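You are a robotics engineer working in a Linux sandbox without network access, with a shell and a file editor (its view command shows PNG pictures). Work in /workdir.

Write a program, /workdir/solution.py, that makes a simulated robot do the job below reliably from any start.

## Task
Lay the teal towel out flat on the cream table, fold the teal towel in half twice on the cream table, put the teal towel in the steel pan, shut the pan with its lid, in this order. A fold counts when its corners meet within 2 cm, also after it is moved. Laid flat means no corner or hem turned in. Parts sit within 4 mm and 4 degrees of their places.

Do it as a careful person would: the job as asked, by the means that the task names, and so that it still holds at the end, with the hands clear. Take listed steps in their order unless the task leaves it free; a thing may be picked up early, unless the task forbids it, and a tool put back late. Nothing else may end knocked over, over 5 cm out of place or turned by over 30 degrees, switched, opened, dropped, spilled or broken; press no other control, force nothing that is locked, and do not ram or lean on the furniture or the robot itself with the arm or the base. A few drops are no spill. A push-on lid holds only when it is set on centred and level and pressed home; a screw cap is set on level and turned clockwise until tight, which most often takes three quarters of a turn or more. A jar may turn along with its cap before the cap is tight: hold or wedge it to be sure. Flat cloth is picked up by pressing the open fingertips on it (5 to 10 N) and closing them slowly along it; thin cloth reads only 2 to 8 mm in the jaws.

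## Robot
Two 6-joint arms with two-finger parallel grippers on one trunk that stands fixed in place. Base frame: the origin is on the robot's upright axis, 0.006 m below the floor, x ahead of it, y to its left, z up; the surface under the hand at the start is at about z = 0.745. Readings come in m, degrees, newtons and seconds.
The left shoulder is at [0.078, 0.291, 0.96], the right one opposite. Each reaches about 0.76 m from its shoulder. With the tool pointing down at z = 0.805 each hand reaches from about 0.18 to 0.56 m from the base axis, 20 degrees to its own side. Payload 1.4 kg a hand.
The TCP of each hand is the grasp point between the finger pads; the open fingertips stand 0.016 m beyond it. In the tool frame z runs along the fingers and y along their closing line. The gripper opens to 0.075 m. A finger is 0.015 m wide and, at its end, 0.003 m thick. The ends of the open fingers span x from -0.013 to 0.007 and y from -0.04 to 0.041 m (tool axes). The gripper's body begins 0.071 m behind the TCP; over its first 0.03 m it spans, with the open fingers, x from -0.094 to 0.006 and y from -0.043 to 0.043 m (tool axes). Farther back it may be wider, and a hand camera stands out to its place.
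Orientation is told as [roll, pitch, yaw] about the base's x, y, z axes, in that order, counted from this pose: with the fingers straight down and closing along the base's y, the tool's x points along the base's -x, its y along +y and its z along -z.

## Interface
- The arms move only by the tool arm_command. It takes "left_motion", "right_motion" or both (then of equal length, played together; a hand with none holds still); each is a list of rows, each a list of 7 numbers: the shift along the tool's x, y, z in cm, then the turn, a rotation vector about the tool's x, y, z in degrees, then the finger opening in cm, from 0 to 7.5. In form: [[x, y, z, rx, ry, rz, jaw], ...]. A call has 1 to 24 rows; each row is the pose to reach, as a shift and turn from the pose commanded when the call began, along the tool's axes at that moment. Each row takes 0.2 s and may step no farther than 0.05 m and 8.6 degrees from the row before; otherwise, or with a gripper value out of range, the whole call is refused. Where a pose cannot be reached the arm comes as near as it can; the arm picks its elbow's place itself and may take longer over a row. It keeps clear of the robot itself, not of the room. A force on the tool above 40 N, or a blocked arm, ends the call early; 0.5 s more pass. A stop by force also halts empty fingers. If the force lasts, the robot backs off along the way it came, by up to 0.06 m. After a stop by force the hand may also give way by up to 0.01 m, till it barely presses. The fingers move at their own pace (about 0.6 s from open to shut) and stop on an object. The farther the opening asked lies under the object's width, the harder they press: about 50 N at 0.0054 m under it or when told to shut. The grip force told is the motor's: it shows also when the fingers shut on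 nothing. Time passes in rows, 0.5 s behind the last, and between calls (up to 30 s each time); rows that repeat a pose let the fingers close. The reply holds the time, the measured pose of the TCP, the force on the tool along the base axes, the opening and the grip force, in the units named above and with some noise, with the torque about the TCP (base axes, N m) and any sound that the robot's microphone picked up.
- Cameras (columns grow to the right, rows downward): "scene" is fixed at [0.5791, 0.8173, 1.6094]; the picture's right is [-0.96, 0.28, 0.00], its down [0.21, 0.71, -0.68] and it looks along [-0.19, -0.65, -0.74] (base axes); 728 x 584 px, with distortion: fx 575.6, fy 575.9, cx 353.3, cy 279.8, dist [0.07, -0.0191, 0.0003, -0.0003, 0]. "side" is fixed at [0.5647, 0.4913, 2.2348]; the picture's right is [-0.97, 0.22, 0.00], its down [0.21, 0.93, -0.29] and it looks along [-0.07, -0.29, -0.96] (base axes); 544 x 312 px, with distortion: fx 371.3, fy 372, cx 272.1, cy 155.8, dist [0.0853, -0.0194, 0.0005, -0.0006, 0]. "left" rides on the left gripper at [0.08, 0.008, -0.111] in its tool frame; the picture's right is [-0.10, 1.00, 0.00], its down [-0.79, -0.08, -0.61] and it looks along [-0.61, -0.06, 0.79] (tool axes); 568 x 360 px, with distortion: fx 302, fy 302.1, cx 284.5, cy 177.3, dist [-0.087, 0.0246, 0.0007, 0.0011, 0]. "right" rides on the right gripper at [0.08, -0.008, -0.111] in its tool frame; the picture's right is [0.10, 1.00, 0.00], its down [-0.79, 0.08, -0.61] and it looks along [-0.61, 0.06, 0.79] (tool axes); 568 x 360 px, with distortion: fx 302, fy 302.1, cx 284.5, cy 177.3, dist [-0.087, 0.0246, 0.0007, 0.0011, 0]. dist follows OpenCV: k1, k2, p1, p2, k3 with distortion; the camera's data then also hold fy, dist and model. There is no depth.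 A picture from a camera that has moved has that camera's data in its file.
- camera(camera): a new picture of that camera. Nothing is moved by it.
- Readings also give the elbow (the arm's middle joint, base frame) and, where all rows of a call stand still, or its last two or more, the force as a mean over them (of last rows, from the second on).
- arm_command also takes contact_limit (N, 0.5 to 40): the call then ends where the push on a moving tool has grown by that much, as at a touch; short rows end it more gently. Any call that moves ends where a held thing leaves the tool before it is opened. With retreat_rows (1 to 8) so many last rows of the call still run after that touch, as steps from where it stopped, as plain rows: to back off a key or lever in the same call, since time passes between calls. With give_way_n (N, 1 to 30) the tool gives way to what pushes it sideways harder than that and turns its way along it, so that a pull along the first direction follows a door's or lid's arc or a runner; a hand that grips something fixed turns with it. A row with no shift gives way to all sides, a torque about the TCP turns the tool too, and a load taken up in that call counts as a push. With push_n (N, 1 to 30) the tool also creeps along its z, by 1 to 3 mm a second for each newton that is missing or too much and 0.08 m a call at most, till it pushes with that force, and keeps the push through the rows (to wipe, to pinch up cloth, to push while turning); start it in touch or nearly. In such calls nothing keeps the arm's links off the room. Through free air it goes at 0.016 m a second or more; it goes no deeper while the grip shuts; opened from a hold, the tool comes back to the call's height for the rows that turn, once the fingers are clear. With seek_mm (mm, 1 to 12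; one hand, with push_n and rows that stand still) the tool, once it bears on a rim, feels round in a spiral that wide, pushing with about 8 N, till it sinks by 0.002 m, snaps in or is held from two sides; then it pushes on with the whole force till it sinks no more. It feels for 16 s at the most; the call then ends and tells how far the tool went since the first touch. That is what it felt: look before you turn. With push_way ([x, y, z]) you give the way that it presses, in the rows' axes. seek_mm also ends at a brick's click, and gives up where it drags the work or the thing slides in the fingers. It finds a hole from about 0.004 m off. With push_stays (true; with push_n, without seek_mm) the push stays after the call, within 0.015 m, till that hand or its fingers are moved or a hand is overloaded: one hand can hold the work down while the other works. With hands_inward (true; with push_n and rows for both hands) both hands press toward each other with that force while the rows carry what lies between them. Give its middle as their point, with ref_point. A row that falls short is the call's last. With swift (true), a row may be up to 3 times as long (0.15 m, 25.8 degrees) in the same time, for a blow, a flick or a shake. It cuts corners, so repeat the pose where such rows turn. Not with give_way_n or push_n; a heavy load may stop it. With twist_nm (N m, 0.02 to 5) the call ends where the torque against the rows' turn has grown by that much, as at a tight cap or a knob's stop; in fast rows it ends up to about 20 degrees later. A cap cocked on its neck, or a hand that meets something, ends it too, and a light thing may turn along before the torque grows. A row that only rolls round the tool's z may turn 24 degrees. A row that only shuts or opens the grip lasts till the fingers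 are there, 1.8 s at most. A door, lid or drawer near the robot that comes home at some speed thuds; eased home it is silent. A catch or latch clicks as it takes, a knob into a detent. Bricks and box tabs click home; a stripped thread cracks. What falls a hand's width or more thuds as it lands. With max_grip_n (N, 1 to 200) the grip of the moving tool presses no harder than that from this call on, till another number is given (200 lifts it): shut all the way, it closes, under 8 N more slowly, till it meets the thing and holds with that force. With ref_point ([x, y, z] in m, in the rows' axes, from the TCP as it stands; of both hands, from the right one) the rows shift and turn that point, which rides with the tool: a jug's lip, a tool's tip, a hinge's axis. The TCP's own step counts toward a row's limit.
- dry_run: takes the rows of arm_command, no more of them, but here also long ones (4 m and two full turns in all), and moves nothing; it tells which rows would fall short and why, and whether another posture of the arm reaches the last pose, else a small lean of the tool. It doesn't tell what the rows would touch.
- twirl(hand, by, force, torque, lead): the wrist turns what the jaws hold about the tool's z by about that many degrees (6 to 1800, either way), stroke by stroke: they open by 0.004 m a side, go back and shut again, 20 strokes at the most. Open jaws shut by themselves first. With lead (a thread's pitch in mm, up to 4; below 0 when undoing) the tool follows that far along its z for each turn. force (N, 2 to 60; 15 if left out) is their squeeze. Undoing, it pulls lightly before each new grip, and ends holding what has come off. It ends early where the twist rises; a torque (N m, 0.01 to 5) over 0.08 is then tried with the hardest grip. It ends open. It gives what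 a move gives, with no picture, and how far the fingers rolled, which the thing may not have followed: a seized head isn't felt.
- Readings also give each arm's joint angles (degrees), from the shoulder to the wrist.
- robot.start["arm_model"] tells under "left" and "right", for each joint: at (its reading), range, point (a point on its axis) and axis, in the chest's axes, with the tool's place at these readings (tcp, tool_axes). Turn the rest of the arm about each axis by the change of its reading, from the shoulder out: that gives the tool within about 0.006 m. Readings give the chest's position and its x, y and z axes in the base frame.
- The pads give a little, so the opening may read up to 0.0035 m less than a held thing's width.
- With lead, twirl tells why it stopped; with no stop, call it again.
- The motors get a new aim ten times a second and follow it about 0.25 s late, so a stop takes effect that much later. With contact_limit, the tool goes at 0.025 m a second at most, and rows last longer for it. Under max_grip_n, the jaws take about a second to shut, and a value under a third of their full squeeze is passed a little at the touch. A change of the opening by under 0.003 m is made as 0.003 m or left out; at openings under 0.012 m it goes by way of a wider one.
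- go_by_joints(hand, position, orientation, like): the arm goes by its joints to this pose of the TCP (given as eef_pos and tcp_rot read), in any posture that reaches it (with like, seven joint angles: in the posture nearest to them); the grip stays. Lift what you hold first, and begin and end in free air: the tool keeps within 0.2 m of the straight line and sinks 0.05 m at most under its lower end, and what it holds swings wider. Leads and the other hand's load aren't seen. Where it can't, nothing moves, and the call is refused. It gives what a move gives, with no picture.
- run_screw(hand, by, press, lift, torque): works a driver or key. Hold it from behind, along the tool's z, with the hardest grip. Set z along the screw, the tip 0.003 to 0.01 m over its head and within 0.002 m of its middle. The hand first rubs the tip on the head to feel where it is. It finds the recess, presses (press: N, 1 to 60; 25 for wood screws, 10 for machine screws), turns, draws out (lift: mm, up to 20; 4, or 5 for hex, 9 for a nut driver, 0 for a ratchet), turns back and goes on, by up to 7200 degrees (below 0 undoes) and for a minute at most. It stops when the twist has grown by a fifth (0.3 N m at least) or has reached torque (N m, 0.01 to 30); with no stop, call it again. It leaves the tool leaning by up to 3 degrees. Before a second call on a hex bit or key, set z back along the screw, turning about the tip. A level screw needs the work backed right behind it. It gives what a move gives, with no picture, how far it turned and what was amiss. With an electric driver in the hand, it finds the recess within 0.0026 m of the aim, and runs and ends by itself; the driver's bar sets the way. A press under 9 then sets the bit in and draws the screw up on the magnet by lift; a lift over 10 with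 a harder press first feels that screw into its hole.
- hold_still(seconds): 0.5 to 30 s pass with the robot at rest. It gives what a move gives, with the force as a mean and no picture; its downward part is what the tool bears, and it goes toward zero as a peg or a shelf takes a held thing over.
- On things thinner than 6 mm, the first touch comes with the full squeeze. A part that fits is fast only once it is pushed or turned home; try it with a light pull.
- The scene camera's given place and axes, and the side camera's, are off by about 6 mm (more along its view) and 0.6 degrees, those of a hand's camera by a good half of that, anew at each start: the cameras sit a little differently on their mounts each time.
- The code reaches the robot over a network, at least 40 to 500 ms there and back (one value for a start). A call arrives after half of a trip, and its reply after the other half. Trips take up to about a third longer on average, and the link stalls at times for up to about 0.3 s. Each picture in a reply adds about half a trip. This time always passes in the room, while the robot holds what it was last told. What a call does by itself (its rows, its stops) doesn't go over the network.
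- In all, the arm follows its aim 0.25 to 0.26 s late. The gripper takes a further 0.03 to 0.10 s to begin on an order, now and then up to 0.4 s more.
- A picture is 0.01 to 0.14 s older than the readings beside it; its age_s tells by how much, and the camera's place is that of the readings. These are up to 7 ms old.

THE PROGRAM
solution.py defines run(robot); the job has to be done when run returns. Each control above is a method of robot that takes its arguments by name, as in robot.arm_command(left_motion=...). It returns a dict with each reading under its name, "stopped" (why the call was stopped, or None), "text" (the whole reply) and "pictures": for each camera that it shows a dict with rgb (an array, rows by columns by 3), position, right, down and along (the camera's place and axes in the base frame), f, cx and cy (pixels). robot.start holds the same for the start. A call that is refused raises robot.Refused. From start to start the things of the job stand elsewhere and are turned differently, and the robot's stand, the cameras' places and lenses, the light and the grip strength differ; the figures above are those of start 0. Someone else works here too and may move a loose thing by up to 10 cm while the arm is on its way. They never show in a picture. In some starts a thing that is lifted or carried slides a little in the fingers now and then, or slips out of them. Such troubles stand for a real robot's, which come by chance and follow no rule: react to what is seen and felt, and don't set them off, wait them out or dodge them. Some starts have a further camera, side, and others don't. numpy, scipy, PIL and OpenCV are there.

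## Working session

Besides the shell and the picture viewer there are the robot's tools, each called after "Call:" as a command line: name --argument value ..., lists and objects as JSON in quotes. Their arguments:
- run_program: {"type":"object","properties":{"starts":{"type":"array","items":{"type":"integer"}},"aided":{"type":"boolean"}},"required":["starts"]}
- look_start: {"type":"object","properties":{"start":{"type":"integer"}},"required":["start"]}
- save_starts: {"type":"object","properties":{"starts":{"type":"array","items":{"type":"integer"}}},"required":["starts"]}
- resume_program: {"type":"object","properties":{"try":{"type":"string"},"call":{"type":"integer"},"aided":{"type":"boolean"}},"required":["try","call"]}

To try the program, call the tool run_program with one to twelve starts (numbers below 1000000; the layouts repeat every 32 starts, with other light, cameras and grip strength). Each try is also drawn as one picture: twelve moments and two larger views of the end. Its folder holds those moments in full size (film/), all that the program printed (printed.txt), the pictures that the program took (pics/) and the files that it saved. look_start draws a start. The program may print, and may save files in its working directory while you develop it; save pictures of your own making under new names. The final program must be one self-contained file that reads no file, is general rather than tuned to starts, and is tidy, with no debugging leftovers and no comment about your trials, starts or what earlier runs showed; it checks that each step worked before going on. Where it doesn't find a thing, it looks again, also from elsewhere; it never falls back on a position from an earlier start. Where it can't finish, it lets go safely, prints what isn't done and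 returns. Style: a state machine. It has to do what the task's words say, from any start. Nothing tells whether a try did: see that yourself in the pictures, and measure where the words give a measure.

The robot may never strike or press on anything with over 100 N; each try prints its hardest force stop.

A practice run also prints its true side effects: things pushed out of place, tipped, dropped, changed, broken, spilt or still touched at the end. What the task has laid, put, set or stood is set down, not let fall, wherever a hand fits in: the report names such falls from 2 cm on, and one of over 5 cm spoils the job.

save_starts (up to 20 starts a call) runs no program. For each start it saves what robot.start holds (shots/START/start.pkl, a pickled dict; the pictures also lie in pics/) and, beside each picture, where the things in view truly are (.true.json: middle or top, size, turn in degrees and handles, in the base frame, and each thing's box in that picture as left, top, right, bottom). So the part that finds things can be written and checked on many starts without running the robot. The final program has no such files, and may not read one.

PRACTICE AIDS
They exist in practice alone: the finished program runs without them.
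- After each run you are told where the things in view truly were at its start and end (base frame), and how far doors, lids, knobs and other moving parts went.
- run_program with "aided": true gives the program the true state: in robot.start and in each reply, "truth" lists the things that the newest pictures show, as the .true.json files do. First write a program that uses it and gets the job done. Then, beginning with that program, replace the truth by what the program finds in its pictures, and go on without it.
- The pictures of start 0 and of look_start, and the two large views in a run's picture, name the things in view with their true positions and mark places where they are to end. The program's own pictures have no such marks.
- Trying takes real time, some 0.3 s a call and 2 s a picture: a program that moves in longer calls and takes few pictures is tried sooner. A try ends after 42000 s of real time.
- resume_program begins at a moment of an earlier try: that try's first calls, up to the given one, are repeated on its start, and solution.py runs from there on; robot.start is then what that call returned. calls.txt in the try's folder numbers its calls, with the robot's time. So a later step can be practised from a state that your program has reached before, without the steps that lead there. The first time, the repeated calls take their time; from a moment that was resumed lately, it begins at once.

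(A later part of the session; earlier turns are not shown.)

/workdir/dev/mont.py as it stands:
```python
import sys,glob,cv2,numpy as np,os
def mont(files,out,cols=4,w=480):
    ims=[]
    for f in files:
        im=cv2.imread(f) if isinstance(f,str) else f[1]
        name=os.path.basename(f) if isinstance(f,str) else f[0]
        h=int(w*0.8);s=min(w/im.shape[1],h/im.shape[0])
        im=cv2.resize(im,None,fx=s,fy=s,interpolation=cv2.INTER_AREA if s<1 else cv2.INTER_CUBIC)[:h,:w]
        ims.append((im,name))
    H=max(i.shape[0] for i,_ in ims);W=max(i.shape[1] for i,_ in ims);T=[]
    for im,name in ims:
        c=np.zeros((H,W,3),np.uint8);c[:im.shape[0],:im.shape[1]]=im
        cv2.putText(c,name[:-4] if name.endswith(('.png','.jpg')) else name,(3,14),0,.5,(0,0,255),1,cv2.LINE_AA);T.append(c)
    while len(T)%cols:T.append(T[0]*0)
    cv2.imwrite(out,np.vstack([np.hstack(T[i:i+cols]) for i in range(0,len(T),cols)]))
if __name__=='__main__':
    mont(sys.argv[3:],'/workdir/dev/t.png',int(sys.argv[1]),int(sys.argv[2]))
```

```bash
cd /workdir && cat src/00_head.py src/10_geometry.py src/20_camera.py
```

```text
"""Spread a towel, fold it twice, lay it in a pan and shut the pan with its lid.

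The job is a state machine (class Job, at the end). Every state looks before it acts, and the
state after it checks the result. Lengths are in metres, in the base frame; angles are in
radians unless a name or a comment says degrees.
"""
import itertools
from dataclasses import dataclass, replace
from functools import cached_property

import cv2
import numpy as np
from scipy import ndimage
from scipy.optimize import least_squares
from scipy.spatial.transform import Rotation

HANDS = ("left", "right")
OTHER = {"left": "right", "right": "left"}
SIDE = {"left": 1.0, "right": -1.0}
DEG = np.pi / 180
UP = np.array([0.0, 0.0, 1.0])


# ---------------------------------------------------------------- geometry

def unit(v):
    return v / np.maximum(np.linalg.norm(v, axis=-1, keepdims=True), 1e-9)


def length(v):
    return np.linalg.norm(v, axis=-1)


def heading(angle):
    return np.array([np.cos(angle), np.sin(angle)])


def bearing(v):
    return np.arctan2(v[..., 1], v[..., 0])


def leftward(v):
    return np.stack([-v[..., 1], v[..., 0]], axis=-1)


def wrap(angle, period=2 * np.pi):
    return (angle + period / 2) % period - period / 2


def at_height(xy, z):
    xy = np.asarray(xy, float)[..., :2]
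    return np.concatenate([xy, np.full(xy.shape[:-1] + (1,), z)], axis=-1)


def turn(vector):
    """Matrix of a rotation vector."""
    return cv2.Rodrigues(np.asarray(vector, float))[0]


def turn_vector(matrix):
    return Rotation.from_matrix(matrix).as_rotvec()


def rectangle(centre, angle, half):
    """Corners, anticlockwise."""
    u = heading(angle)
    signs = np.array([[1, 1], [-1, 1], [-1, -1], [1, -1]]) * half
    return np.asarray(centre)[:2] + signs @ np.array([u, leftward(u)])


def segment_distance(points, a, b):
    share = np.sum((points - a) * (b - a), -1) / np.maximum(np.sum((b - a) ** 2, -1), 1e-12)
    return length(points - a - np.clip(share, 0, 1)[..., None] * (b - a))


@dataclass
class Pose:
    """A place and, as columns, three axes."""
    p: np.ndarray
    axes: np.ndarray

    def to_base(self, points):
        return np.asarray(points) @ self.axes.T + self.p

    def from_base(self, points):
        return (np.asarray(points) - self.p) @ self.axes

    def __matmul__(self, other):
        return Pose(self.to_base(other.p), self.axes @ other.axes)

    def inverse(self):
        return Pose(-self.p @ self.axes, self.axes.T)

    def shifted(self, by):
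        return Pose(self.p + by, self.axes)

    def nudged(self, error):
        """Shifted by error[:3] and turned by error[3:], in its own axes."""
        return self @ Pose(error[:3], turn(error[3:]))

    def towards(self, other, share):
        return Pose(self.p + share * (other.p - self.p),
                    self.axes @ turn(share * turn_vector(self.axes.T @ other.axes)))

    @property
    def yaw(self):
        return bearing(self.axes[:, 0])


def level_pose(xy, z, yaw):
    return Pose(at_height(xy, z), turn(UP * yaw))


# ---------------------------------------------------------------- the robot's build

SHOULDER = {hand: np.array([0.06, 0.30 * SIDE[hand], 0.96]) for hand in HANDS}
SHOULDER_LINK, UPPER_ARM, WRIST_LINK = 0.02, 0.264, 0.074
FOREARM, FOREARM_BEND = np.hypot(0.245, 0.06), np.arctan2(0.06, 0.245)
WRIST_TO_TCP = np.array([0.044, 0.0, 0.1664])
FINGERTIP = 0.016
JAW_OPEN = 0.075
TOOL_DOWN = np.diag([-1.0, 1.0, -1.0])
# A posture: swing of the arm, shoulder, elbow, wrist pitch, wrist sway, roll.
POSTURE_LOW = np.array([-140, -60, 20, -88, -80, -118]) * DEG
POSTURE_HIGH = np.array([140, 110, 168, 88, 80, 118]) * DEG
# Balls (x, y, z, radius) that fill the hand, in the tool's axes.
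HAND_BALLS = np.array([
    [-0.006, 0, -0.005, 0.016], [-0.018, 0, -0.035, 0.028], [-0.025, 0, -0.075, 0.036],
    [-0.063, 0, -0.080, 0.036], [-0.044, 0.045, -0.078, 0.028], [-0.044, -0.045, -0.078, 0.028],
    [-0.044, 0, -0.120, 0.036], [-0.044, 0, -0.166, 0.042], [0.005, 0, -0.125, 0.016],
    [0.040, 0, -0.120, 0.016], [0.082, 0, -0.115, 0.026]])
FINGER = np.array([[0.009, -0.003, 0.018], [0.009, 0.006, 0.018], [-0.015, -0.003, 0.018], [-0.075, -0.003, -0.06],
                   [-0.004, -0.003, -0.072], [-0.004, 0.029, -0.072], [-0.004, 0.033, -0.055], [-0.075, 0.033, -0.06]])
PALM = np.array([[-0.094, -0.062, -0.101], [0.0, 0.062, -0.063]])
DECK = np.array([[-0.08, -0.452, 0.80], [0.162, 0.452, 0.88]])
MAST = np.array([[-0.03, -0.03, 0.88], [0.03, 0.03, 1.45]])


def forward(hand, posture):
    """Pose of the TCP and the places of the arm's joints."""
    swing, shoulder, elbow, wrist, sway, roll = posture
    out = np.array([np.cos(swing), np.sin(swing), 0.0])
    side = np.array([-out[1], out[0], 0.0])

    def dipped(angle):
        return np.cos(angle) * out - np.sin(angle) * UP

    fore = shoulder + elbow - np.pi / 2
    link, x = dipped(fore + wrist), dipped(fore + wrist + np.pi / 2)
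    joints = np.cumsum([SHOULDER[hand] + SHOULDER_LINK * out, UPPER_ARM * dipped(shoulder - np.pi / 2),
                        FOREARM * dipped(fore - FOREARM_BEND), WRIST_LINK * link, -0.07 * x], axis=0)
    z = np.cos(sway) * link + np.sin(sway) * side
    y = np.cos(sway) * side - np.sin(sway) * link
    axes = np.array([np.cos(roll) * x + np.sin(roll) * y, np.cos(roll) * y - np.sin(roll) * x, z]).T
    return Pose(joints[3] + axes @ WRIST_TO_TCP, axes), joints


def posture_for(hand, pose):
    """The elbow-up posture for a pose; beyond reach, the stretched one."""
    x, z = pose.axes[:, 0], pose.axes[:, 2]
    wrist = pose.p - pose.axes @ WRIST_TO_TCP - SHOULDER[hand]
    swing = np.arctan2(wrist[1], wrist[0])
    out = np.array([np.cos(swing), np.sin(swing), 0.0])
    side = np.array([-out[1], out[0], 0.0])
    pitch, sway = np.arctan2(-z[2], z @ out), np.arcsin(np.clip(z @ side, -1, 1))
    ahead = wrist @ out - SHOULDER_LINK - WRIST_LINK * np.cos(pitch)
    above = wrist[2] + WRIST_LINK * np.sin(pitch)
    span = np.hypot(ahead, above)
    rise = np.arctan2(above, ahead) + np.arccos(
        min(1.0, (UPPER_ARM ** 2 + span ** 2 - FOREARM ** 2) / (2 * UPPER_ARM * span)))
    fore = FOREARM_BEND - np.arctan2(above - UPPER_ARM * np.sin(rise), ahead - UPPER_ARM * np.cos(rise))
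    link = np.cos(pitch) * out - np.sin(pitch) * UP
    roll = np.arctan2(x @ (np.cos(sway) * side - np.sin(sway) * link),
                      x @ (-np.sin(pitch) * out - np.cos(pitch) * UP))
    return np.array([swing, np.pi / 2 - rise, fore + rise, pitch - fore, sway, roll])


def slack(posture):
    """Angle left to the nearest end of a joint."""
    return min(np.min(posture - POSTURE_LOW), np.min(POSTURE_HIGH - posture))


def arm_balls(hand, posture):
    """Balls (x, y, z, radius) that fill the arm; those of the hand come first."""
    pose, joints = forward(hand, posture)
    share = np.linspace(0, 1, 6)[:, None]
    centres = np.vstack([pose.to_base(HAND_BALLS[:, :3]), joints[0] + share * (joints[1] - joints[0]),
                         joints[1] + 0.055 * UP * (1 - share) + share * (joints[2] - joints[1]), joints[4]])
    return np.column_stack([centres, np.r_[HAND_BALLS[:, 3], np.full(13, 0.046)]])


def ball_gap(first, second):
    return np.min(length(first[:, None, :3] - second[None, :, :3]) - first[:, None, 3] - second[None, :, 3])


def box_gap(centres, radii, box):
    return np.min(length(centres - np.clip(centres, *box)) - radii)


def box_corners(box, count=2):
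    """The corners of a box, or a finer grid in it."""
    return np.array(list(itertools.product(*np.linspace(*box, count).T)))


# ---------------------------------------------------------------- pictures

class Picture:
    """A picture with its lens and the pose of its camera (axes: right, down, along)."""

    def __init__(self, name, data):
        self.name = name
        self.rgb = np.asarray(data["rgb"], np.uint8)
        self.focal = np.array([data["f"], data.get("fy", data["f"])], float)
        self.middle = np.array([data["cx"], data["cy"]], float)
        self.dist = np.asarray(data.get("dist", np.zeros(5)), float)
        axes = np.column_stack([data["right"], data["down"], data["along"]])
        self.told = Pose(np.asarray(data["position"], float), turn(turn_vector(axes)))
        self.camera = self.told
        self.posture = None
        self.hidden = np.zeros(self.rgb.shape[:2], np.uint8)

    def project(self, points, camera=None):
        local = (camera or self.camera).from_base(points)
        x, y = np.moveaxis(local[..., :2] / np.maximum(local[..., 2:], 1e-3), -1, 0)
        k1, k2, p1, p2, k3 = self.dist
        r2 = np.minimum(x * x + y * y, 1.8)
        xy = np.clip(x * y, -1, 1)
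        gain = 1 + r2 * (k1 + r2 * (k2 + r2 * k3))
        bent = np.stack([x * gain + 2 * p1 * xy + p2 * (r2 + 2 * np.minimum(x * x, 1.8)),
                         y * gain + 2 * p2 * xy + p1 * (r2 + 2 * np.minimum(y * y, 1.8))], axis=-1)
        return np.clip(bent * self.focal + self.middle, -2e4, 2e4)

    def rays(self, pixels):
        bent = (np.asarray(pixels, float).reshape(-1, 1, 2) - self.middle) / self.focal
        straight = cv2.undistortPoints(bent, np.eye(3), self.dist)[:, 0]
        return unit(at_height(straight, 1.0) @ self.camera.axes.T)

    def on_level(self, pixels, z):
        rays = self.rays(pixels)
        return self.camera.p + rays * (z - self.camera.p[2]) / np.minimum(rays[:, 2:], -1e-3)

    def hide_balls(self, balls):
        for ball, pixel, local in zip(balls, self.project(balls[:, :3]), self.camera.from_base(balls[:, :3])):
            if local[2] > 0.45 * length(local):
                radius = self.focal[0] * ball[3] * length(local) / local[2] ** 2
                cv2.circle(self.hidden, pixel.round().astype(int).tolist(), int(radius), 1, -1)

    def hide_hull(self, points):
        local = self.camera.from_base(points)
        ahead = points[local[:, 2] > 0.4 * length(local)]
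        if len(ahead) > 2:
            cv2.fillConvexPoly(self.hidden, cv2.convexHull(self.project(ahead).round().astype(np.int32)), 1)

    def hide_fingers(self, tool, jaw):
        """Mask the fingers and the body of a hand."""
        for side in (1, -1):
            self.hide_hull(tool.to_base((FINGER + [0, jaw / 2, 0]) * [1, side, 1]))
        self.hide_hull(tool.to_base(box_corners(PALM)))

    @cached_property
    def smooth(self):
        return cv2.GaussianBlur(self.rgb.astype(np.float32), (0, 0), 0.7)

    @cached_property
    def tealness(self):
        """How much more green and blue than red each pixel is, beyond the bright table's share."""
        red, green, blue = np.moveaxis(self.smooth + 6, 2, 0)
        ratio = np.log((green + blue) / 2 / red)
        bright = red >= 0.75 * np.percentile(red[::4, ::4], 96)
        return ratio - np.percentile(ratio[bright], 30)

    @cached_property
    def towel(self):
        """Mask of the teal pixels."""
        _, green, blue = np.moveaxis(self.smooth + 6, 2, 0)
        sure = ((self.tealness > 0.5) & (np.abs(np.log(green / blue)) < 0.32)).astype(np.uint8)
        sure = cv2.morphologyEx(sure, cv2.MORPH_OPEN, disc(1))
        grown = ndimage.binary_dilation(sure, iterations=5, mask=self.tealness > 0.29).astype(np.uint8)
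        return cv2.morphologyEx(grown, cv2.MORPH_CLOSE, disc(2))

    @cached_property
    def grey(self):
        return np.log(self.smooth.mean(axis=2) + 8)

    @cached_property
    def clear_grey(self):
        """Log brightness; not a number on the robot and on the towel."""
        return np.where(cv2.dilate(self.hidden | self.towel, disc(3)) > 0, np.float32(np.nan), self.grey)

    @cached_property
    def dark_lines(self):
        lines = cv2.morphologyEx(self.grey, cv2.MORPH_BLACKHAT, disc(9 if self.name in HANDS else 4))
        return np.where(np.isnan(self.clear_grey), np.float32(np.nan), lines)


def disc(radius):
    return cv2.getStructuringElement(cv2.MORPH_ELLIPSE, (2 * radius + 1,) * 2)


def sample(image, pixels, outside=0.0):
    pixels = np.asarray(pixels, np.float32)
    values = cv2.remap(np.asarray(image, np.float32), pixels.reshape(-1, pixels.shape[-2], 2), None,
                       cv2.INTER_LINEAR, borderValue=(outside,) * 3)
    return values.reshape(pixels.shape[:-1] + image.shape[2:])
```

```bash
cd /workdir && cat src/50_body.py src/60_world.py
```

```text
# ---------------------------------------------------------------- moving the arms

class StepFailed(Exception):
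    """A step didn't work; the state machine looks again and retries."""


def tool_axes(yaw, lean=(0.0, 0.0)):
    """Fingers down, closing across the heading yaw, then leant so that they point towards lean."""
    return turn([lean[1], -lean[0], 0.0]) @ turn(UP * yaw) @ TOOL_DOWN


def rest_posture(hand, swing):
    """The arm drawn in, its hand high, swung outward by that angle."""
    return np.array([SIDE[hand] * swing, -8 * DEG, 102 * DEG, 80 * DEG, 0.0, 0.0])


def posture_is_free(hand, posture, margin=3 * DEG):
    """Within the joints' ranges and clear of the robot's trunk and of the arm's own links."""
    if slack(posture) < margin:
        return False
    balls = arm_balls(hand, posture)
    own, upper = balls[:len(HAND_BALLS)], balls[len(HAND_BALLS):len(HAND_BALLS) + 6]
    return min(box_gap(own[:, :3], own[:, 3], DECK), box_gap(balls[:, :3], balls[:, 3], MAST),
               ball_gap(own, upper)) > 0.012


def arms_gap(postures):
    return ball_gap(*(arm_balls(hand, postures[hand]) for hand in HANDS))


class Body:
    """The robot's controls, in true poses: the calibration is applied both ways."""

    ROW_SHIFT, ROW_TURN, ROWS_A_CALL = 0.047, 8.2 * DEG, 24

    def __init__(self, robot):
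        self.robot = robot
        self.readings = robot.start
        self.aim = {hand: self.read_pose(hand) for hand in HANDS}
        self.jaw = {hand: min(self.opening(hand), JAW_OPEN) for hand in HANDS}
        self.lenses = {name: Picture(name, robot.start["pictures"][name]) for name in HANDS + ("scene",)}
        self.calibration = Calibration({hand: self.aim[hand].inverse() @ self.lenses[hand].told for hand in HANDS})

    def read_pose(self, hand):
        spin = Rotation.from_euler("xyz", self.readings[hand + "_tcp_rot"], degrees=True).as_matrix()
        return Pose(np.array(self.readings[hand + "_eef_pos"], float), spin @ TOOL_DOWN)

    def opening(self, hand):
        return float(self.readings[hand + "_opening"])

    def pose(self, hand):
        return self.calibration.true_pose(hand, posture_for(hand, self.read_pose(hand)))

    def posture(self, hand):
        return posture_for(hand, self.pose(hand))

    def aimed_pose(self, hand):
        return self.calibration.true_pose(hand, posture_for(hand, self.aim[hand]))

    def aimed_posture(self, hand):
        return posture_for(hand, self.aimed_pose(hand))

    def as_read(self, hand, pose):
        return forward(hand, np.clip(self.calibration.read_posture(hand, pose), POSTURE_LOW, POSTURE_HIGH))[0]

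    def look(self, name):
        picture = Picture(name, self.robot.camera(camera=name)["pictures"][name])
        if name in HANDS:
            picture.posture = posture_for(name, picture.told @ self.calibration.mounts[name].inverse())
        picture.camera = self.calibration.camera(picture)
        for hand in HANDS:
            if hand != name:
                picture.hide_balls(arm_balls(hand, self.posture(hand)))
            picture.hide_fingers(self.pose(hand), self.opening(hand))
        for box in (DECK, MAST):
            picture.hide_hull(box_corners(box, 12))
        return picture

    def play(self, paths, speed=1.0, **options):
        """Move through lists of (pose, jaw) for each hand; None keeps either. False if stopped on the way."""
        rows = {hand: [(self.aim[hand], self.jaw[hand])] for hand in paths}
        for leg in zip(*paths.values()):
            ends, count = {}, 1
            for hand, (pose, jaw) in zip(paths, leg):
                start, start_jaw = rows[hand][-1]
                end = start if pose is None else self.as_read(hand, pose)
                ends[hand] = (start, end, start_jaw, start_jaw if jaw is None else jaw)
                count = max(count, int(np.ceil(length(end.p - start.p) / (self.ROW_SHIFT * speed))),
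                            int(np.ceil(length(turn_vector(start.axes.T @ end.axes)) / (self.ROW_TURN * speed ** 0.5))))
            for hand, (start, end, start_jaw, end_jaw) in ends.items():
                rows[hand] += [(start.towards(end, share), start_jaw + share * (end_jaw - start_jaw))
                               for share in np.arange(1, count + 1) / count]
        total = len(next(iter(rows.values())))
        return all(self.send({hand: rows[hand][first:first + self.ROWS_A_CALL] for hand in rows}, options)
                   for first in range(1, total, self.ROWS_A_CALL))

    def send(self, rows, options):
        motions = {}
        for hand in rows:
            back = self.aim[hand].inverse()
            motions[hand + "_motion"] = [
                np.r_[100 * (back @ pose).p, turn_vector((back @ pose).axes) / DEG, np.clip(100 * jaw, 0, 7.5)].tolist()
                for pose, jaw in rows[hand]]
        try:
            self.readings = self.robot.arm_command(**motions, **options)
        except self.robot.Refused as refusal:
            raise StepFailed(f"a move was refused: {refusal}") from refusal
        stopped = self.readings["stopped"]
        for hand in rows:
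            if stopped:
                self.take_up_aim(hand, [(self.aim[hand], self.jaw[hand])] + rows[hand])
            else:
                self.aim[hand], self.jaw[hand] = rows[hand][-1]
        return not stopped

    def take_up_aim(self, hand, rows):
        """After a stop the aim lies on the rows' line, as far along as the tool got."""
        read = self.read_pose(hand)
        passed = [(a.towards(b, share), jaw) for (a, _), (b, jaw) in zip(rows, rows[1:]) for share in np.linspace(0, 1, 21)]
        pose, self.jaw[hand] = min(
            passed, key=lambda row: length(row[0].p - read.p) + 0.05 * np.linalg.norm(row[0].axes - read.axes))
        self.aim[hand] = pose if length(pose.p - read.p) < 0.008 else read

    def wait(self, seconds):
        self.readings = self.robot.hold_still(seconds=seconds)

    def route(self, goals):
        """Postures on the way to these, joint by joint; None if the robot would be in its own way."""
        now = {hand: self.aimed_posture(hand) for hand in HANDS}
        count = max(1, int(np.ceil(max(np.abs(goals[hand] - now[hand]).max() for hand in goals) / (14 * DEG))))
        steps = [{hand: now[hand] + share * (goals[hand] - now[hand]) for hand in goals}
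                 for share in np.arange(1, count + 1) / count]
        return steps if all(arms_gap({**now, **step}) > min(0.01, arms_gap(now) - 0.002) for step in steps) else None

    def travel(self, goals, jaw=None, speed=1.0):
        """Go through free air to a posture for each hand, and make sure of getting there."""
        steps = self.route(goals)
        if steps is None:
            for hand in HANDS:
                self.follow(self.route({hand: rest_posture(hand, 10 * DEG)}) or [], None, speed)
            steps = self.route(goals)
        if steps is None or not self.follow(steps, jaw, speed):
            raise StepFailed("an arm was held up on its way")
        for _ in range(3):
            astray = [hand for hand in goals if length(self.read_pose(hand).p - self.aim[hand].p) > 0.008
                      or np.linalg.norm(self.read_pose(hand).axes - self.aim[hand].axes) > 3 * DEG]
            if not astray:
                return
            self.aim.update({hand: self.read_pose(hand) for hand in astray})
            self.follow([{hand: goals[hand] for hand in astray}], jaw, speed)
        raise StepFailed("a hand didn't reach its place")

    def follow(self, steps, jaw, speed):
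        paths = {}
        for hand in steps[0] if steps else ():
            floor = min(self.aimed_pose(hand).p[2], forward(hand, steps[-1][hand])[0].p[2])
            poses = [forward(hand, step[hand])[0] for step in steps]
            paths[hand] = [(pose.shifted(UP * max(0.0, floor - pose.p[2])), jaw) for pose in poses]
        return not paths or self.play(paths, speed)


# ---------------------------------------------------------------- what is known of the table

class Scene:
    """The table, the lid and the pan, and the looks that keep their places up to date."""

    def __init__(self, body):
        self.body = body
        self.table_z = 0.74
        self.places = {}
        self.table = None

    def clear_view(self, points):
        """Draw the arms in so that the scene camera sees these points."""
        camera = self.body.lenses["scene"].told.p
        goals = {}
        for hand in HANDS:
            def cost(swing):
                balls = arm_balls(hand, rest_posture(hand, swing))
                gaps = segment_distance(balls[:, None, :3], points[None], camera) - balls[:, 3:]
                return np.mean(gaps.min(axis=0) < 0.02) + 0.03 * abs(swing - 15 * DEG)

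            goals[hand] = rest_posture(hand, min(np.arange(-30, 121, 15) * DEG, key=cost))
        self.body.travel(goals, JAW_OPEN)

    def viewpoints(self, hand, target, distances):
        """Free postures from which the hand's camera has the target between the open fingertips."""
        mount = self.body.calibration.mount(hand)
        sight = unit(np.array([0.008, 0, FINGERTIP]) - mount.p)
        found = []
        for yaw, ahead, aside, distance in itertools.product(np.arange(-140, 141, 20), (-24, -12, 0, 12, 24),
                                                             (-24, -12, 0, 12, 24), distances):
            axes = tool_axes(yaw * DEG, np.array([ahead, aside]) * DEG)
            pose = Pose(target - axes @ (mount.p + distance * sight), axes)
            if pose.p[2] > self.table_z + 0.13 and pose.p[0] < 0.62:
                posture = posture_for(hand, pose)
                if posture_is_free(hand, posture, 7 * DEG):
                    found.append(posture)
        return found

    def tour(self, hand, targets):
        """Pictures of each target from postures as unlike as can be."""
        chosen = []
        away = rest_posture(OTHER[hand], 70 * DEG)
        for target, count in targets:
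            options = [q for q in self.viewpoints(hand, target, (0.36, 0.46, 0.6))
                       if arms_gap({hand: q, OTHER[hand]: away}) > 0.04]
            for _ in range(count if options else 0):
                chosen.append(max(options, key=lambda q: min([length((q - c) * [1, 1, 1, 1, 1.5, 1]) for c in chosen] + [2])
                                  - 3 * length(forward(hand, q)[0].p - target)))
        pictures = []
        while chosen:
            chosen.sort(key=lambda q: -np.abs(q - self.body.posture(hand)).max())
            self.body.travel({hand: chosen.pop(), OTHER[hand]: away}, JAW_OPEN)
            pictures.append(self.body.look(hand))
        return pictures

    def search(self):
        """Find the lid and the pan roughly, anywhere on the table."""
        area = at_height(plan_grid((0.42, 0), 0, 0.6, 0.1)[:, 3:10].reshape(-1, 2), self.table_z)
        self.clear_view(area)
        found = {}
        pictures = [self.body.look("scene")]
        for swing in (-35, 0, 35, 70, None):
            for picture, name in itertools.product(pictures, FRAMES):
                score, place = search_frame(picture, name, self.table_z,
                                            avoid=found["lid"][1] if name == "pan" and "lid" in found else None)
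                if score > found.get(name, (0.45,))[0]:
                    found[name] = (score, place)
            if swing is None or len(found) == 2 and min(score for score, _ in found.values()) > 0.55:
                break
            self.body.travel({hand: rest_posture(hand, swing * DEG) for hand in HANDS})
            pictures = [self.body.look(hand) for hand in HANDS]
        if len(found) < 2:
            raise StepFailed("the lid or the pan wasn't found")
        self.places = {name: place for name, (_, place) in found.items()}

    def calibrate(self):
        """Look at the lid and the pan with every camera, and fit one true frame to it all."""
        self.search()
        pictures = [self.body.look("scene")]
        for hand in HANDS:
            near, far = sorted((place.p for place in self.places.values()), key=lambda p: length(p - SHOULDER[hand]))
            pictures += self.tour(hand, [(far, 3), (near, 4)])
        self.fit_to(pictures)

    def fit_to(self, pictures):
        """First by the lid, which is hard to mistake, then by both things."""
        fixes = []
        for names, doubt in ((["lid"], 8), (FRAMES, 4), (FRAMES, 1.5)):
            known = {fix.picture.name for fix in fixes} | {"scene"}
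            for name in FRAMES:
                self.places[name], _ = refine_place(pictures[:1], name, self.places[name])
            fixes = [fix_camera(picture, name, self.places[name], doubt if picture.name in known else 8)
                     for picture in pictures for name in names
                     if picture.name == "scene" or length(picture.project(self.places[name].p) - picture.middle) < 150]
            fixes = [fix for fix in fixes if fix]
            if fixes:
                self.places, misfits = self.body.calibration.fit(fixes, self.places, pictures)
        self.table_z = self.places["lid"].p[2]
        self.misfits = [(f.picture.name[0] + f.name[0], round(m, 1)) for f, m in zip(fixes, misfits.tolist())]
```

```bash
cd /workdir && cat dev/harness.py dev/exp_lib.py dev/exp_a.py dev/load.py dev/show.py
```

```text
# ======== development harness (not part of the final program)
import pickle as _pk, sys as _sys, time as _time, traceback as _tb
np.set_printoptions(precision=3, suppress=True, linewidth=220)
TRUTH = {}
class Logged:
    def __init__(s, robot):
        s.r = robot; s.start = robot.start; s.Refused = robot.Refused; s.n = 0; s.t = 0
        s.f = open('calls.pkl', 'wb'); s.keep('start', {}, robot.start)
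    def keep(s, name, kw, r):
        for x in r.get('truth') or []: TRUTH[x['name'].split()[-1]] = x
        s.t = r.get('t', s.t)
        c = dict(r); c['pictures'] = {k: dict(v, rgb=cv2.imencode('.png', v['rgb'])[1]) for k, v in r.get('pictures', {}).items()}
        _pk.dump((name, kw, c), s.f); s.f.flush()
        if r.get('stopped') and 'as was asked' not in r['stopped']: print('   STOP', s.n, r['stopped'][:200])
        for k in r:
            if any(w in k for w in ('sound', 'short', 'heard', 'note')): print('   NOTE', s.n, k, r[k])
    def __getattr__(s, name):
        def call(**kw):
            s.n += 1; r = getattr(s.r, name)(**kw); s.keep(name, kw, r); return r
        return call
def logged(fn):
    def go(robot):
        global ROBOT
        out = _sys.stdout; _sys.stdout = open('log.txt', 'w', buffering=1); t0 = _time.time()
        try:
            ROBOT = Logged(robot); fn(ROBOT)
        except Exception:
            _tb.print_exc(file=_sys.stdout); out.write(_tb.format_exc()[-300:])
        finally:
            print('real', round(_time.time() - t0), 'cpu', round(_time.process_time())); _sys.stdout = out
    return go
def reach(hand,p,yaw,least=0):
    out=unit((p-SHOULDER[hand])[:2])
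    for lean in range(least,110,4):
        pose=Pose(np.array(p,float),tool_axes(yaw,out*lean*DEG))
        if posture_is_free(hand,posture_for(hand,pose)): return pose
def setup(robot):
    import os
    f=f'/workdir/dev/state_{STATE}.pkl' if 'STATE' in globals() else None
    if robot.start.get('t',1)>0:
        cal,lenses,places,z=_pk.loads(STATE)
        b=Body.__new__(Body);b.robot=robot;b.wait(.5);b.aim={h:b.read_pose(h) for h in HANDS};b.jaw={h:min(.075,b.opening(h)) for h in HANDS}
        b.lenses={n:Picture(n,dict(d,rgb=np.zeros((2,2,3)))) for n,d in lenses.items()}
        b.calibration=Calibration({h:Pose(*m) for h,m in cal[0].items()});b.calibration.joint_errors,b.calibration.arm_shifts,b.calibration.mount_errors=cal[1:]
        sc=Scene(b);sc.places={n:Pose(*p) for n,p in places.items()};sc.table_z=z
        return b,sc
    b=Body(robot);sc=Scene(b);sc.calibrate();c=b.calibration
    _pk.dump((({h:(m.p,m.axes) for h,m in c.mounts.items()},c.joint_errors,c.arm_shifts,c.mount_errors),{n:{k:v for k,v in d.items() if k!='rgb'} for n,d in robot.start['pictures'].items()},{n:(p.p,p.axes) for n,p in sc.places.items()},sc.table_z),open('state.pkl','wb'))
    print('calls',robot.n,'z err',round(1000*(sc.table_z-TRUTH['table']['top'][2]),1),*[f"{n} {((x.p[:2]-TRUTH[n]['centre'][:2])*1000).round(1)} {wrap(x.yaw/DEG-TRUTH[n]['yaw'],180):.1f}" for n,x in sc.places.items()],*[f'{a}{m}' for a,m in sc.misfits])
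    return b,sc
def corners(): return np.array(TRUTH['towel']['own_corners'])
def tell(b,sc,tag,hands=()):
    print(ROBOT.n,ROBOT.t,tag,*[f"{h[0]} {((b.pose(h).p-UP*sc.table_z)*1000).round().astype(int)} F{b.readings[h+'_wrist_force']} o{b.opening(h)*1000:.1f} g{b.readings[h+'_gripper_force']}" for h in hands],((corners()-UP*sc.table_z)*1000).round().astype(int).tolist(),TRUTH['towel']['lies_open'])
def pinch(b,sc,poses,jaw=.03,press=.008,n=4,look=True):
    b.travel({h:posture_for(h,p.shifted(UP*.10)) for h,p in poses.items()},jaw)
    b.play({h:[(p.shifted(UP*.02),jaw)] for h,p in poses.items()})
    if look:[b.look(h) for h in poses]
    b.play({h:[(p.shifted(-UP*press),jaw)] for h,p in poses.items()},.2);tell(b,sc,'pressed',poses)
    b.play({h:[(None,j) for j in np.linspace(jaw,.012,n)[1:]]+[(None,0)] for h in poses});tell(b,sc,'closed',poses)
    b.play({h:[(p.shifted(UP*.05),0)] for h,p in poses.items()},.4)
    if look:[b.look(h) for h in poses]
    tell(b,sc,'up',poses)

def grip_at(h,xy,z,close):
    p=at_height(xy,z+FINGERTIP);az=bearing((p-SHOULDER[h])[:2]);yaw=az+wrap(close+np.pi/2-az,np.pi)
    pose=reach(h,p,yaw)
    if pose is not None and abs(pose.axes[2,1])>.12: pose=reach(h,p,az)
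    return pose or reach(h,p,-SIDE[h]*np.pi/2)
def radial(h,p,least=0):
    p=np.array(p,float);return reach(h,p,bearing((p-SHOULDER[h])[:2]),least)
@logged
def run(robot):
    b,sc=setup(robot);z=sc.table_z;mid=(sc.places['lid'].p[1]+sc.places['pan'].p[1])/2
    area=at_height(plan_grid((.42,mid),0,.28,.07).reshape(-1,2),z)
    sc.clear_view(area);b.look('scene')
    c=corners()[3];out=unit((c-TRUTH['towel']['centre'])[:2]);h='left'
    pinch(b,sc,{h:grip_at(h,c[:2]-out*.03,z,bearing(out)+np.pi/2)})
    for it in range(4):
        s=SIDE[h];o=OTHER[h];top=np.array([.40,mid*.5-s*.05,z+.6])
        if it==0:b.play({h:[(b.aimed_pose(h).shifted(UP*.12),0)]})
        b.travel({h:posture_for(h,radial(h,top))},speed=.8);b.wait(1);b.look('scene');tell(b,sc,'hang',[h])
        k=corners()[:,2].argmin();L=top[2]-corners()[k,2];print('L',L)
        path=[radial(h,[top[0],top[1]+s*dy,z+zz],l) for dy,zz,l in((0,L+.01,50),(.12,L-.04,50),(.55*L,.65*L,40),(.85*L+.06,.4*L,30))]
        b.play({h:[(q,0) for q in path]},.7);b.look('scene');tell(b,sc,'dragged',[h])
        k=(corners()[:,1]*s).argmin();c=corners()[k]
        b.travel({o:posture_for(o,radial(o,[c[0],c[1],z+.2]))},.075);p=b.look(o)
        r,cc=np.nonzero(p.towel);P=p.on_level(np.c_[cc,r],z+.004)[:,:2];out=unit(c[:2]-P[length(P-c[:2])<.05].mean(0))
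        pinch(b,sc,{o:grip_at(o,c[:2]-out*.028,z,bearing(out)+np.pi/2*(it%2))})
        if b.opening(o)<.001:
            b.travel({o:rest_posture(o,10*DEG)},.075);continue
        if L>.46:break
        b.play({o:[(radial(o,[.4,mid*.5-s*.05,z+.42],40),0)],h:[(radial(h,[.4,mid*.5+s*.17,z+.25],30),0)]},.7)
        b.play({h:[(None,.06),(None,.06)]});b.travel({h:rest_posture(h,10*DEG)},.075)
    def both(x,zz,half,lean): return {h:reach(h,np.array([x,mid+SIDE[h]*half,z+zz]),-SIDE[h]*.3,lean) for h in HANDS}
    def go(steps,speed,jaw=0,**kw): b.play({h:[(both(*st)[h],jaw) for st in steps] for h in HANDS},speed,**kw)
    half=(L-.035)/2
    go([(.45,.33,half-.04,30),(.55,.35,half,40)],.7);b.wait(1);b.look('scene');tell(b,sc,'diag',HANDS)
    go([(.58,.27,half,40),(.5,.2,half,30),(.33,.04,half,20)],.7);go([(.33,.04,half,20),(.33,.04,half,20),(.32,.14,half,20)],.7,.04)
    sc.clear_view(area);b.look('scene');tell(b,sc,'laid')
import glob,pickle,json,sys,time
sys.path.insert(0,'/workdir/dev')
from mont import mont
for f in sorted(glob.glob('/workdir/src/*.py')): exec(compile(open(f).read(),f,'exec'))
np.set_printoptions(precision=3,suppress=True,linewidth=200)
SHOTS=sorted(int(f.split('/')[-1]) for f in glob.glob('/workdir/shots/*'))
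def shot(s):
    d=pickle.load(open(f'/workdir/shots/{s}/start.pkl','rb'))
    t=json.load(open(f'/workdir/shots/{s}/pics/000_scene.true.json'))['things']
    return d,{x['name'].split()[-1]:x for x in t}
def rpose(d,h): return Pose(np.array(d[h+'_eef_pos']),Rotation.from_euler('xyz',d[h+'_tcp_rot'],degrees=True).as_matrix()@TOOL_DOWN)
def calls(run):
    out=[]
    with open(f'/workdir/runs/{run}/calls.pkl','rb') as f:
        while True:
            try: out.append(pickle.load(f))
            except EOFError: return out
def decode(r):
    r=dict(r);r['pictures']={k:dict(v,rgb=cv2.imdecode(v['rgb'],1)) for k,v in r['pictures'].items()};return r
class Replay:
    class Refused(Exception):pass
    def __init__(s,run):
        s.c=calls(run);s.n=0;s.truth={};s.start=s.get(0)
    def get(s,n):
        r=decode(s.c[n][2])
        for x in r.get('truth') or []: s.truth[x['name'].split()[-1]]=x
        return r
    def __getattr__(s,name):
        def call(**kw):
            s.n+=1;assert s.c[s.n][0]==name,(s.n,name);return s.get(s.n)
        return call
def picture_at(R,b,n):
    k=n
    while 'left_eef_pos' not in R.c[k][2]:k-=1
    b.readings=R.c[k][2];R.n=n-1;p=b.look(R.c[n][1]['camera']);p.n=n;p.readings=b.readings;return p
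exec(open('/workdir/dev/load.py').read())
# usage: show.py cols w run:from-to[:cam] ...
ims=[]
for a in sys.argv[3:]:
    a=a.split(':');C=calls(a[0].replace('_','_start'))
    for part in a[1].split(','):
        lo,hi=(part.split('-')*2)[:2]
        for n in range(int(lo),min(int(hi)+1,len(C))):
            for k,v in C[n][2]['pictures'].items():
                if len(a)>2 and k[0] not in a[2]:continue
                im=cv2.imdecode(v['rgb'],1)[...,::-1]
                if k=='scene' and len(a)>2 and 'z' in a[2]:
                    p=Picture(k,dict(v,rgb=im[...,::-1]));lab,m=ndimage.label(p.towel)
                    if m:
                        r,c=np.nonzero(lab==np.bincount(lab.ravel())[1:].argmax()+1);w=max(130,np.ptp(c)//2+15,int(np.ptp(r)*.63)+15);h=int(w*.8)
                        im=np.pad(im,((300,300),(300,300),(0,0)));y=(r.min()+r.max())//2+300;x=(c.min()+c.max())//2+300;im=im[y-h:y+h,x-w:x+w]
                ims.append((f'{a[0]} {n}',np.ascontiguousarray(im)))
mont(ims,'/workdir/dev/t.png',int(sys.argv[1]),int(sys.argv[2]))
```

```bash
cd /workdir && cat src/30_rigid.py src/40_calibration.py dev/mont.py; ls runs; ls runs/007_start26; cat shots/0/pics/000_scene.true.json | head -150
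```

```text
# ---------------------------------------------------------------- finding the lid and the pan

@dataclass(frozen=True)
class Frame:
    """The rectangle by which a thing is seen: half sides and height over the thing's foot."""
    half: tuple
    height: float
    dark_line: bool

    def points(self, count=24):
        """Points along the sides, and the direction of the side at each."""
        corners = at_height(rectangle([0, 0], 0, self.half), self.height)
        sides = np.roll(corners, -1, axis=0) - corners
        share = np.linspace(0.04, 0.96, count)[None, :, None]
        return (corners[:, None] + share * sides[:, None]).reshape(-1, 3), np.repeat(unit(sides), count, axis=0)


FRAMES = {"lid": Frame((0.107, 0.142), 0.0025, True), "pan": Frame((0.112, 0.147), 0.060, False)}
PAN_FLOOR = Frame((0.109, 0.144), 0.003, False)
OUTER_HALF = np.array([0.115, 0.150])


def plan_grid(centre, angle, reach, cell):
    """A turned square of places on the table."""
    steps = np.arange(-reach, reach, cell)
    u = heading(angle)
    return np.asarray(centre)[:2] + steps[None, :, None] * u + steps[:, None, None] * leftward(u)


def side_scores(plan, half, dark_line):
    """For each cell as the middle: how well two sides along the rows show (half: in cells)."""
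    before, after = np.roll(plan, 3 if dark_line else 1, axis=0), np.roll(plan, -3 if dark_line else -1, axis=0)
    if dark_line:
        line = (np.minimum(before, after) - plan) / 0.3
    else:
        along = np.abs(np.roll(plan, 1, axis=1) - np.roll(plan, -1, axis=1))
        line = (np.abs(before - after) - 1.5 * along - 0.02) / 0.15
    line = cv2.dilate(np.nan_to_num(np.clip(line, 0, 1), nan=0.25), np.ones((2, 1), np.uint8))
    side = cv2.blur(line, (2 * half[0] - 3, 2), anchor=(-1, 0))
    return (np.roll(side, half[1], axis=0) + np.roll(side, -half[1], axis=0)) / 2


def search_frame(picture, name, table_z, centre=(0.45, 0.0), reach=0.95, avoid=None):
    """The best place for the lid or the pan in one picture, and a score from 0 to 1."""
    frame, cell = FRAMES[name], 0.003
    grey = picture.clear_grey.copy()
    if avoid is not None:
        outline = at_height(rectangle(avoid.p, avoid.yaw, OUTER_HALF + 0.01), avoid.p[2])
        cv2.fillConvexPoly(grey, picture.project(outline).astype(np.int32), np.nan)
    grid = plan_grid(centre, 0, reach, cell)
    levels = [(frame.height, 1.0)] if frame.dark_line else [(frame.height, 0.7), (0.002, 0.3)]
    plans = [sample(grey, picture.project(at_height(grid, table_z + z)), np.nan) for z, _ in levels]
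    middle, best = reach / cell, (0.0, None)
    cells = np.round(np.array(frame.half) / cell).astype(int).tolist()
    for angle in np.arange(0, 180, 3) * DEG:
        spin = cv2.getRotationMatrix2D((middle, middle), angle / DEG, 1.0)
        score = 0
        for plan, (_, weight) in zip(plans, levels):
            spun = cv2.warpAffine(plan, spin, plan.shape, borderValue=np.nan)
            score = score + weight * np.sqrt(np.abs(side_scores(spun, cells, frame.dark_line)
                                                    * side_scores(cv2.transpose(spun), cells[::-1], frame.dark_line).T))
        _, top, _, (column, row) = cv2.minMaxLoc(score)
        if top > best[0]:
            place = level_pose(centre, table_z, angle).to_base([column * cell - reach, row * cell - reach, 0])
            best = (top, level_pose(place, table_z, angle))
    return best


@dataclass
class Sighting:
    """Where the points of a thing's frame were seen, each across its side only."""
    picture: Picture
    name: str
    points: np.ndarray
    pixels: np.ndarray
    normals: np.ndarray

    def misses(self, place, camera=None):
        return np.sum((self.picture.project(place.to_base(self.points), camera) - self.pixels) * self.normals, -1)


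def sight_frame(picture, name, place, window, camera=None):
    """Look for the frame's sides within so many pixels of where they are expected."""
    frame = FRAMES[name]
    points, sides = frame.points()
    pixels = picture.project(place.to_base(points), camera)
    normals = leftward(unit(picture.project(place.to_base(points + 0.002 * sides), camera) - pixels))
    distance = length(place.to_base(points) - picture.camera.p)
    width = np.clip(picture.focal[0] * (0.005 if frame.dark_line else 0.002) / distance, 2.5, 10)[:, None]
    steps = np.arange(-window - 10, window + 10.1, 0.5)
    across = pixels[:, None] + steps[None, :, None] * normals[:, None]
    image = picture.dark_lines if frame.dark_line else picture.clear_grey
    profile = np.mean([sample(image, across + k * leftward(normals)[:, None], np.nan) for k in (-2, 0, 2)], axis=0)
    response = profile if frame.dark_line else 8 * np.abs(np.gradient(profile, axis=1))
    ranked = np.nan_to_num(response) * (np.abs(steps) <= window) * (1 - 0.5 * np.abs(steps) / window)
    peak = np.argmax(ranked, axis=1)
    top = response[np.arange(len(peak)), peak][:, None]
    weights = np.where(np.abs(steps - steps[peak][:, None]) <= width, np.maximum(response - 0.4 * top, 0), 0)
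    offset = np.sum(weights * steps, axis=1) / (np.sum(weights, axis=1) + 1e-9)
    seen = np.isfinite(offset) & (top[:, 0] > 0.15) & (ranked.max(axis=1) > 0)
    return Sighting(picture, name, points[seen], (pixels + offset[:, None] * normals)[seen], normals[seen])


def robust(misses, scale=1.0):
    """Residuals whose squares add up to a Cauchy loss."""
    return np.sign(misses) * scale * np.sqrt(np.log1p((misses / scale) ** 2))


def frame_response(picture, name, pixels, along):
    """How well a frame shows at these pixels (..., points, 2), with its sides running along."""
    if FRAMES[name].dark_line:
        lines = cv2.GaussianBlur(np.nan_to_num(np.minimum(picture.dark_lines, 0.6), nan=0.04), (0, 0), 2.5)
        return sample(lines, pixels, 0.04).mean(axis=-1)
    down, right = np.nan_to_num(np.gradient(picture.clear_grey))
    size = np.hypot(right, down) + 1e-6
    gain = np.clip(size - 0.012, 0, 0.05) / size ** 2
    field = cv2.GaussianBlur(np.dstack([gain * (right ** 2 - down ** 2), gain * 2 * right * down]), (0, 0), 2.5)
    wanted = -np.stack([along[:, 0] ** 2 - along[:, 1] ** 2, 2 * along[:, 0] * along[:, 1]], axis=-1)
    return np.sqrt(np.maximum(np.sum(sample(field, pixels) * wanted, axis=-1), 0)).mean(axis=-1)


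def visible_edges(picture, name, place):
    """Points on a thing's frame, for the pan also on its floor's border, and their sides' way in the picture."""
    points, sides = FRAMES[name].points(12)
    if name == "pan":
        floor, floor_sides = PAN_FLOOR.points(6)
        eye = place.from_base(picture.camera.p)
        at_rim = floor + (eye - floor) * (FRAMES[name].height - PAN_FLOOR.height) / (eye[2] - PAN_FLOOR.height)
        open_to_view = np.all(np.abs(at_rim[:, :2]) < FRAMES[name].half, axis=1)
        points, sides = np.vstack([points, floor[open_to_view]]), np.vstack([sides, floor_sides[open_to_view]])
    points, further = place.to_base(points), place.to_base(points + 0.002 * sides)
    return points, unit(picture.project(further) - picture.project(points))


@dataclass
class Fix:
    """A camera's pose in a thing's axes as one picture shows it, and the covariance of its error."""
    picture: Picture
    name: str
    camera: Pose
    covariance: np.ndarray


def fix_camera(picture, name, place, doubt):
    """Find the camera's pose by a frame, if it is turned by no more than doubt (degrees) from the expected."""
    points, along = visible_edges(picture, name, place)
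    steps = np.linspace(-doubt, doubt, 17) * DEG
    turns = np.array(list(itertools.product(steps, steps, steps[2:-2:2])))
    local = picture.camera.from_base(points) @ Rotation.from_rotvec(turns).as_matrix()
    scores = frame_response(picture, name, picture.project(picture.camera.to_base(local)), along)
    camera = picture.camera.nudged(np.r_[np.zeros(3), turns[np.argmax(scores)]])
    spread = np.repeat([0.005, 0.03], 3)
    for window in (9, 5, 3):
        sighting = sight_frame(picture, name, place, window, camera)
        fit = least_squares(lambda x: np.r_[robust(sighting.misses(place, camera.nudged(x * spread)), window / 4), x],
                            np.zeros(6))
        camera = camera.nudged(fit.x * spread)
    if np.sum(np.abs(sighting.misses(place, camera)) < 1) < 30:
        return None
    slopes = fit.jac[:-6] / spread * (1.0 if FRAMES[name].dark_line else 0.5)
    return Fix(picture, name, place.inverse() @ camera, np.linalg.inv(slopes.T @ slopes + np.eye(6)))


def refine_place(pictures, name, place, windows=(6, 3, 2), free=False):
    """Fit a thing's place (if free, also its height and lean); gives it and the share of points that agree."""
    spread = np.array([0.02, 0.02, 0.01, 0.05, 0.05, 0.1] if free else [0.02, 0.02, 0, 0, 0, 0.1])
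    sightings = []
    for window in windows:
        sightings = [sight_frame(picture, name, place, window) for picture in pictures]

        def residuals(x):
            moved = place.nudged(x * spread)
            return np.concatenate([robust(s.misses(moved), window / 3) for s in sightings] + [x])

        place = place.nudged(least_squares(residuals, np.zeros(6)).x * spread)
    agreeing = sum(np.sum(np.abs(s.misses(place)) < 1.5) for s in sightings)
    points = place.to_base(FRAMES[name].points()[0])
    in_view = sum(np.isfinite(sample(p.clear_grey, p.project(points), np.nan)).sum() for p in pictures)
    return place, agreeing / max(in_view, 30)


# ---------------------------------------------------------------- self-calibration

TIP_CORNERS = np.array([[0.006, 0.039, FINGERTIP], [0.006, -0.039, FINGERTIP]])


class Calibration:
    """How far the joints and the cameras truly lie from what is told of them."""

    ARM_SPREAD = np.r_[np.array([0.6, 0.4, 0.4, 2, 2, 2]) * DEG, 0.002, 0.002, 0.002]
    MOUNT_SPREAD = np.array([0.003, 0.003, 0.006, 0.4 * DEG, 0.4 * DEG, 0.4 * DEG])
    PLAY = np.repeat([0.0015, 0.2 * DEG], 3)

    def __init__(self, mounts):
        self.mounts = mounts
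        self.joint_errors = {hand: np.zeros(6) for hand in HANDS}
        self.arm_shifts = {hand: np.zeros(3) for hand in HANDS}
        self.mount_errors = {name: np.zeros(6) for name in HANDS + ("scene",)}

    def true_pose(self, hand, read_posture):
        return forward(hand, read_posture + self.joint_errors[hand])[0].shifted(self.arm_shifts[hand])

    def read_posture(self, hand, true_pose):
        return posture_for(hand, true_pose.shifted(-self.arm_shifts[hand])) - self.joint_errors[hand]

    def mount(self, hand):
        return self.mounts[hand].nudged(self.mount_errors[hand])

    def camera(self, picture):
        if picture.name in HANDS:
            return self.true_pose(picture.name, picture.posture) @ self.mount(picture.name)
        return picture.told.nudged(self.mount_errors[picture.name])

    def find_fingertips(self, pictures):
        """Pairs of an open fingertip and its pixel; only the fingers are dark in all of a hand's pictures."""
        brightest = np.max([picture.smooth.mean(axis=2) for picture in pictures], axis=0)
        found = []
        for tip in TIP_CORNERS:
            left, top = pictures[0].project(tip, self.mounts[pictures[0].name]).astype(int) - 35
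            patch = brightest[top:top + 85, left:left + 70]
            labels, _ = ndimage.label(patch < (np.percentile(patch, 80) + np.percentile(patch[-15:], 10)) / 2)
            finger = labels[-1][labels[-1] > 0]
            if finger.size:
                rows, columns = np.nonzero(labels == np.bincount(finger).argmax())
                end = rows <= rows.min() + 1
                if rows.min() > 3 and end.sum() < 20:
                    found.append((tip, np.array([left + columns[end].mean(), top + rows.min() - 0.5])))
        return found

    def adopt(self, x):
        """Take on errors given in units of their spread. In mid reach the TCP is read nearly true."""
        for hand, errors in zip(HANDS, x[:30].reshape(2, 15)):
            arm = errors[:9] * self.ARM_SPREAD
            middle = Pose(np.array([0.4, 0.2 * SIDE[hand], 0.85]), TOOL_DOWN)
            self.joint_errors[hand] = arm[:6]
            self.arm_shifts[hand] = arm[6:] + middle.p - forward(hand, posture_for(hand, middle) + arm[:6])[0].p
            self.mount_errors[hand] = errors[9:] * self.MOUNT_SPREAD
        self.mount_errors["scene"] = x[30:36] * self.MOUNT_SPREAD * 1.7

    def fit(self, fixes, places, pictures):
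        """Fit all errors, the things' places and the table's height; gives the places and each fix's misfit."""
        tips = [(own[0], *found) for own in ([p for p in pictures if p.name == hand] for hand in HANDS) if own
                for found in self.find_fingertips(own)]
        weights = [np.linalg.inv(np.linalg.cholesky(fix.covariance + np.diag(self.PLAY ** 2) * (fix.picture.name in HANDS)))
                   for fix in fixes]

        def placed(x):
            return {name: places[name].nudged(np.r_[0.05 * shift[:2], 0.02 * x[36], 0, 0, 0.1 * shift[2]])
                    for name, shift in zip(places, x[37:].reshape(-1, 3))}

        def misfits(x):
            self.adopt(x)
            moved = placed(x)
            errors = [(moved[fix.name] @ fix.camera).inverse() @ self.camera(fix.picture) for fix in fixes]
            return np.array([weight @ np.r_[e.p, turn_vector(e.axes)] for weight, e in zip(weights, errors)])

        def residuals(x, scale):
            misfit = misfits(x)
            sizes = length(misfit)[:, None] + 1e-9
            return np.concatenate([(misfit * robust(sizes, scale) / sizes).ravel(), x]
                                  + [robust((p.project(tip, self.mount(p.name)) - pixel) / 1.5, scale) for p, tip, pixel in tips])

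        best = np.zeros(37 + 3 * len(places))
        for scale in (12, 3):
            best = least_squares(residuals, best, args=(scale,), max_nfev=25, ftol=1e-4).x
        remaining = length(misfits(best))
        for picture in pictures:
            picture.camera = self.camera(picture)
        return placed(best), remaining
import sys,glob,cv2,numpy as np,os
def mont(files,out,cols=4,w=480):
    ims=[]
    for f in files:
        im=cv2.imread(f) if isinstance(f,str) else f[1]
        name=os.path.basename(f) if isinstance(f,str) else f[0]
        h=int(w*0.8);s=min(w/im.shape[1],h/im.shape[0])
        im=cv2.resize(im,None,fx=s,fy=s,interpolation=cv2.INTER_AREA if s<1 else cv2.INTER_CUBIC)[:h,:w]
        ims.append((im,name))
    H=max(i.shape[0] for i,_ in ims);W=max(i.shape[1] for i,_ in ims);T=[]
    for im,name in ims:
        c=np.zeros((H,W,3),np.uint8);c[:im.shape[0],:im.shape[1]]=im
        cv2.putText(c,name[:-4] if name.endswith(('.png','.jpg')) else name,(3,14),0,.5,(0,0,255),1,cv2.LINE_AA);T.append(c)
    while len(T)%cols:T.append(T[0]*0)
    cv2.imwrite(out,np.vstack([np.hstack(T[i:i+cols]) for i in range(0,len(T),cols)]))
if __name__=='__main__':
    mont(sys.argv[3:],'/workdir/dev/t.png',int(sys.argv[1]),int(sys.argv[2]))
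003_start1
004_start1
004_start18
004_start22
004_start8
005_start1
005_start14
005_start22
005_start25
005_start26
005_start9
006_start16
006_start26
006_start30
006_start6
007_start16
007_start26
007_start30
007_start6
calls.pkl
calls.txt
film
film.png
log.txt
pics
printed.txt
solution.py
state.pkl
{"time_s": 0.0, "things": [{"name": "teal towel", "centre": [0.449, 0.132, 0.768], "corners": [[0.347, 0.104, 0.764], [0.522, 0.012, 0.752], [0.499, 0.223, 0.75], [0.363, 0.243, 0.763]], "top_z": 0.812, "own_corners": [[0.499, 0.223, 0.75], [0.488, 0.058, 0.748], [0.531, 0.117, 0.781], [0.306, 0.186, 0.748]], "lies_open": 0.26, "box": [273, 272, 403, 365]}, {"name": "cream table", "top": [0.546, 0.077, 0.745], "size": [1.28, 0.7], "yaw": -91.0}, {"name": "steel pan", "top": [0.512, -0.255, 0.749], "size": [0.214, 0.284], "yaw": 117.0}, {"name": "steel pan", "centre": [0.512, -0.255, 0.775], "size": [0.226, 0.296, 0.06], "yaw": 117.0, "tilt": 0, "foot_top_z": [0.745, 0.805], "box": [170, 136, 335, 256]}, {"name": "clear pan lid", "centre": [0.457, 0.4, 0.765], "size": [0.23, 0.3, 0.04], "yaw": -9.0, "tilt": 0, "foot_top_z": [0.745, 0.785], "box": [282, 360, 452, 555]}]}
```

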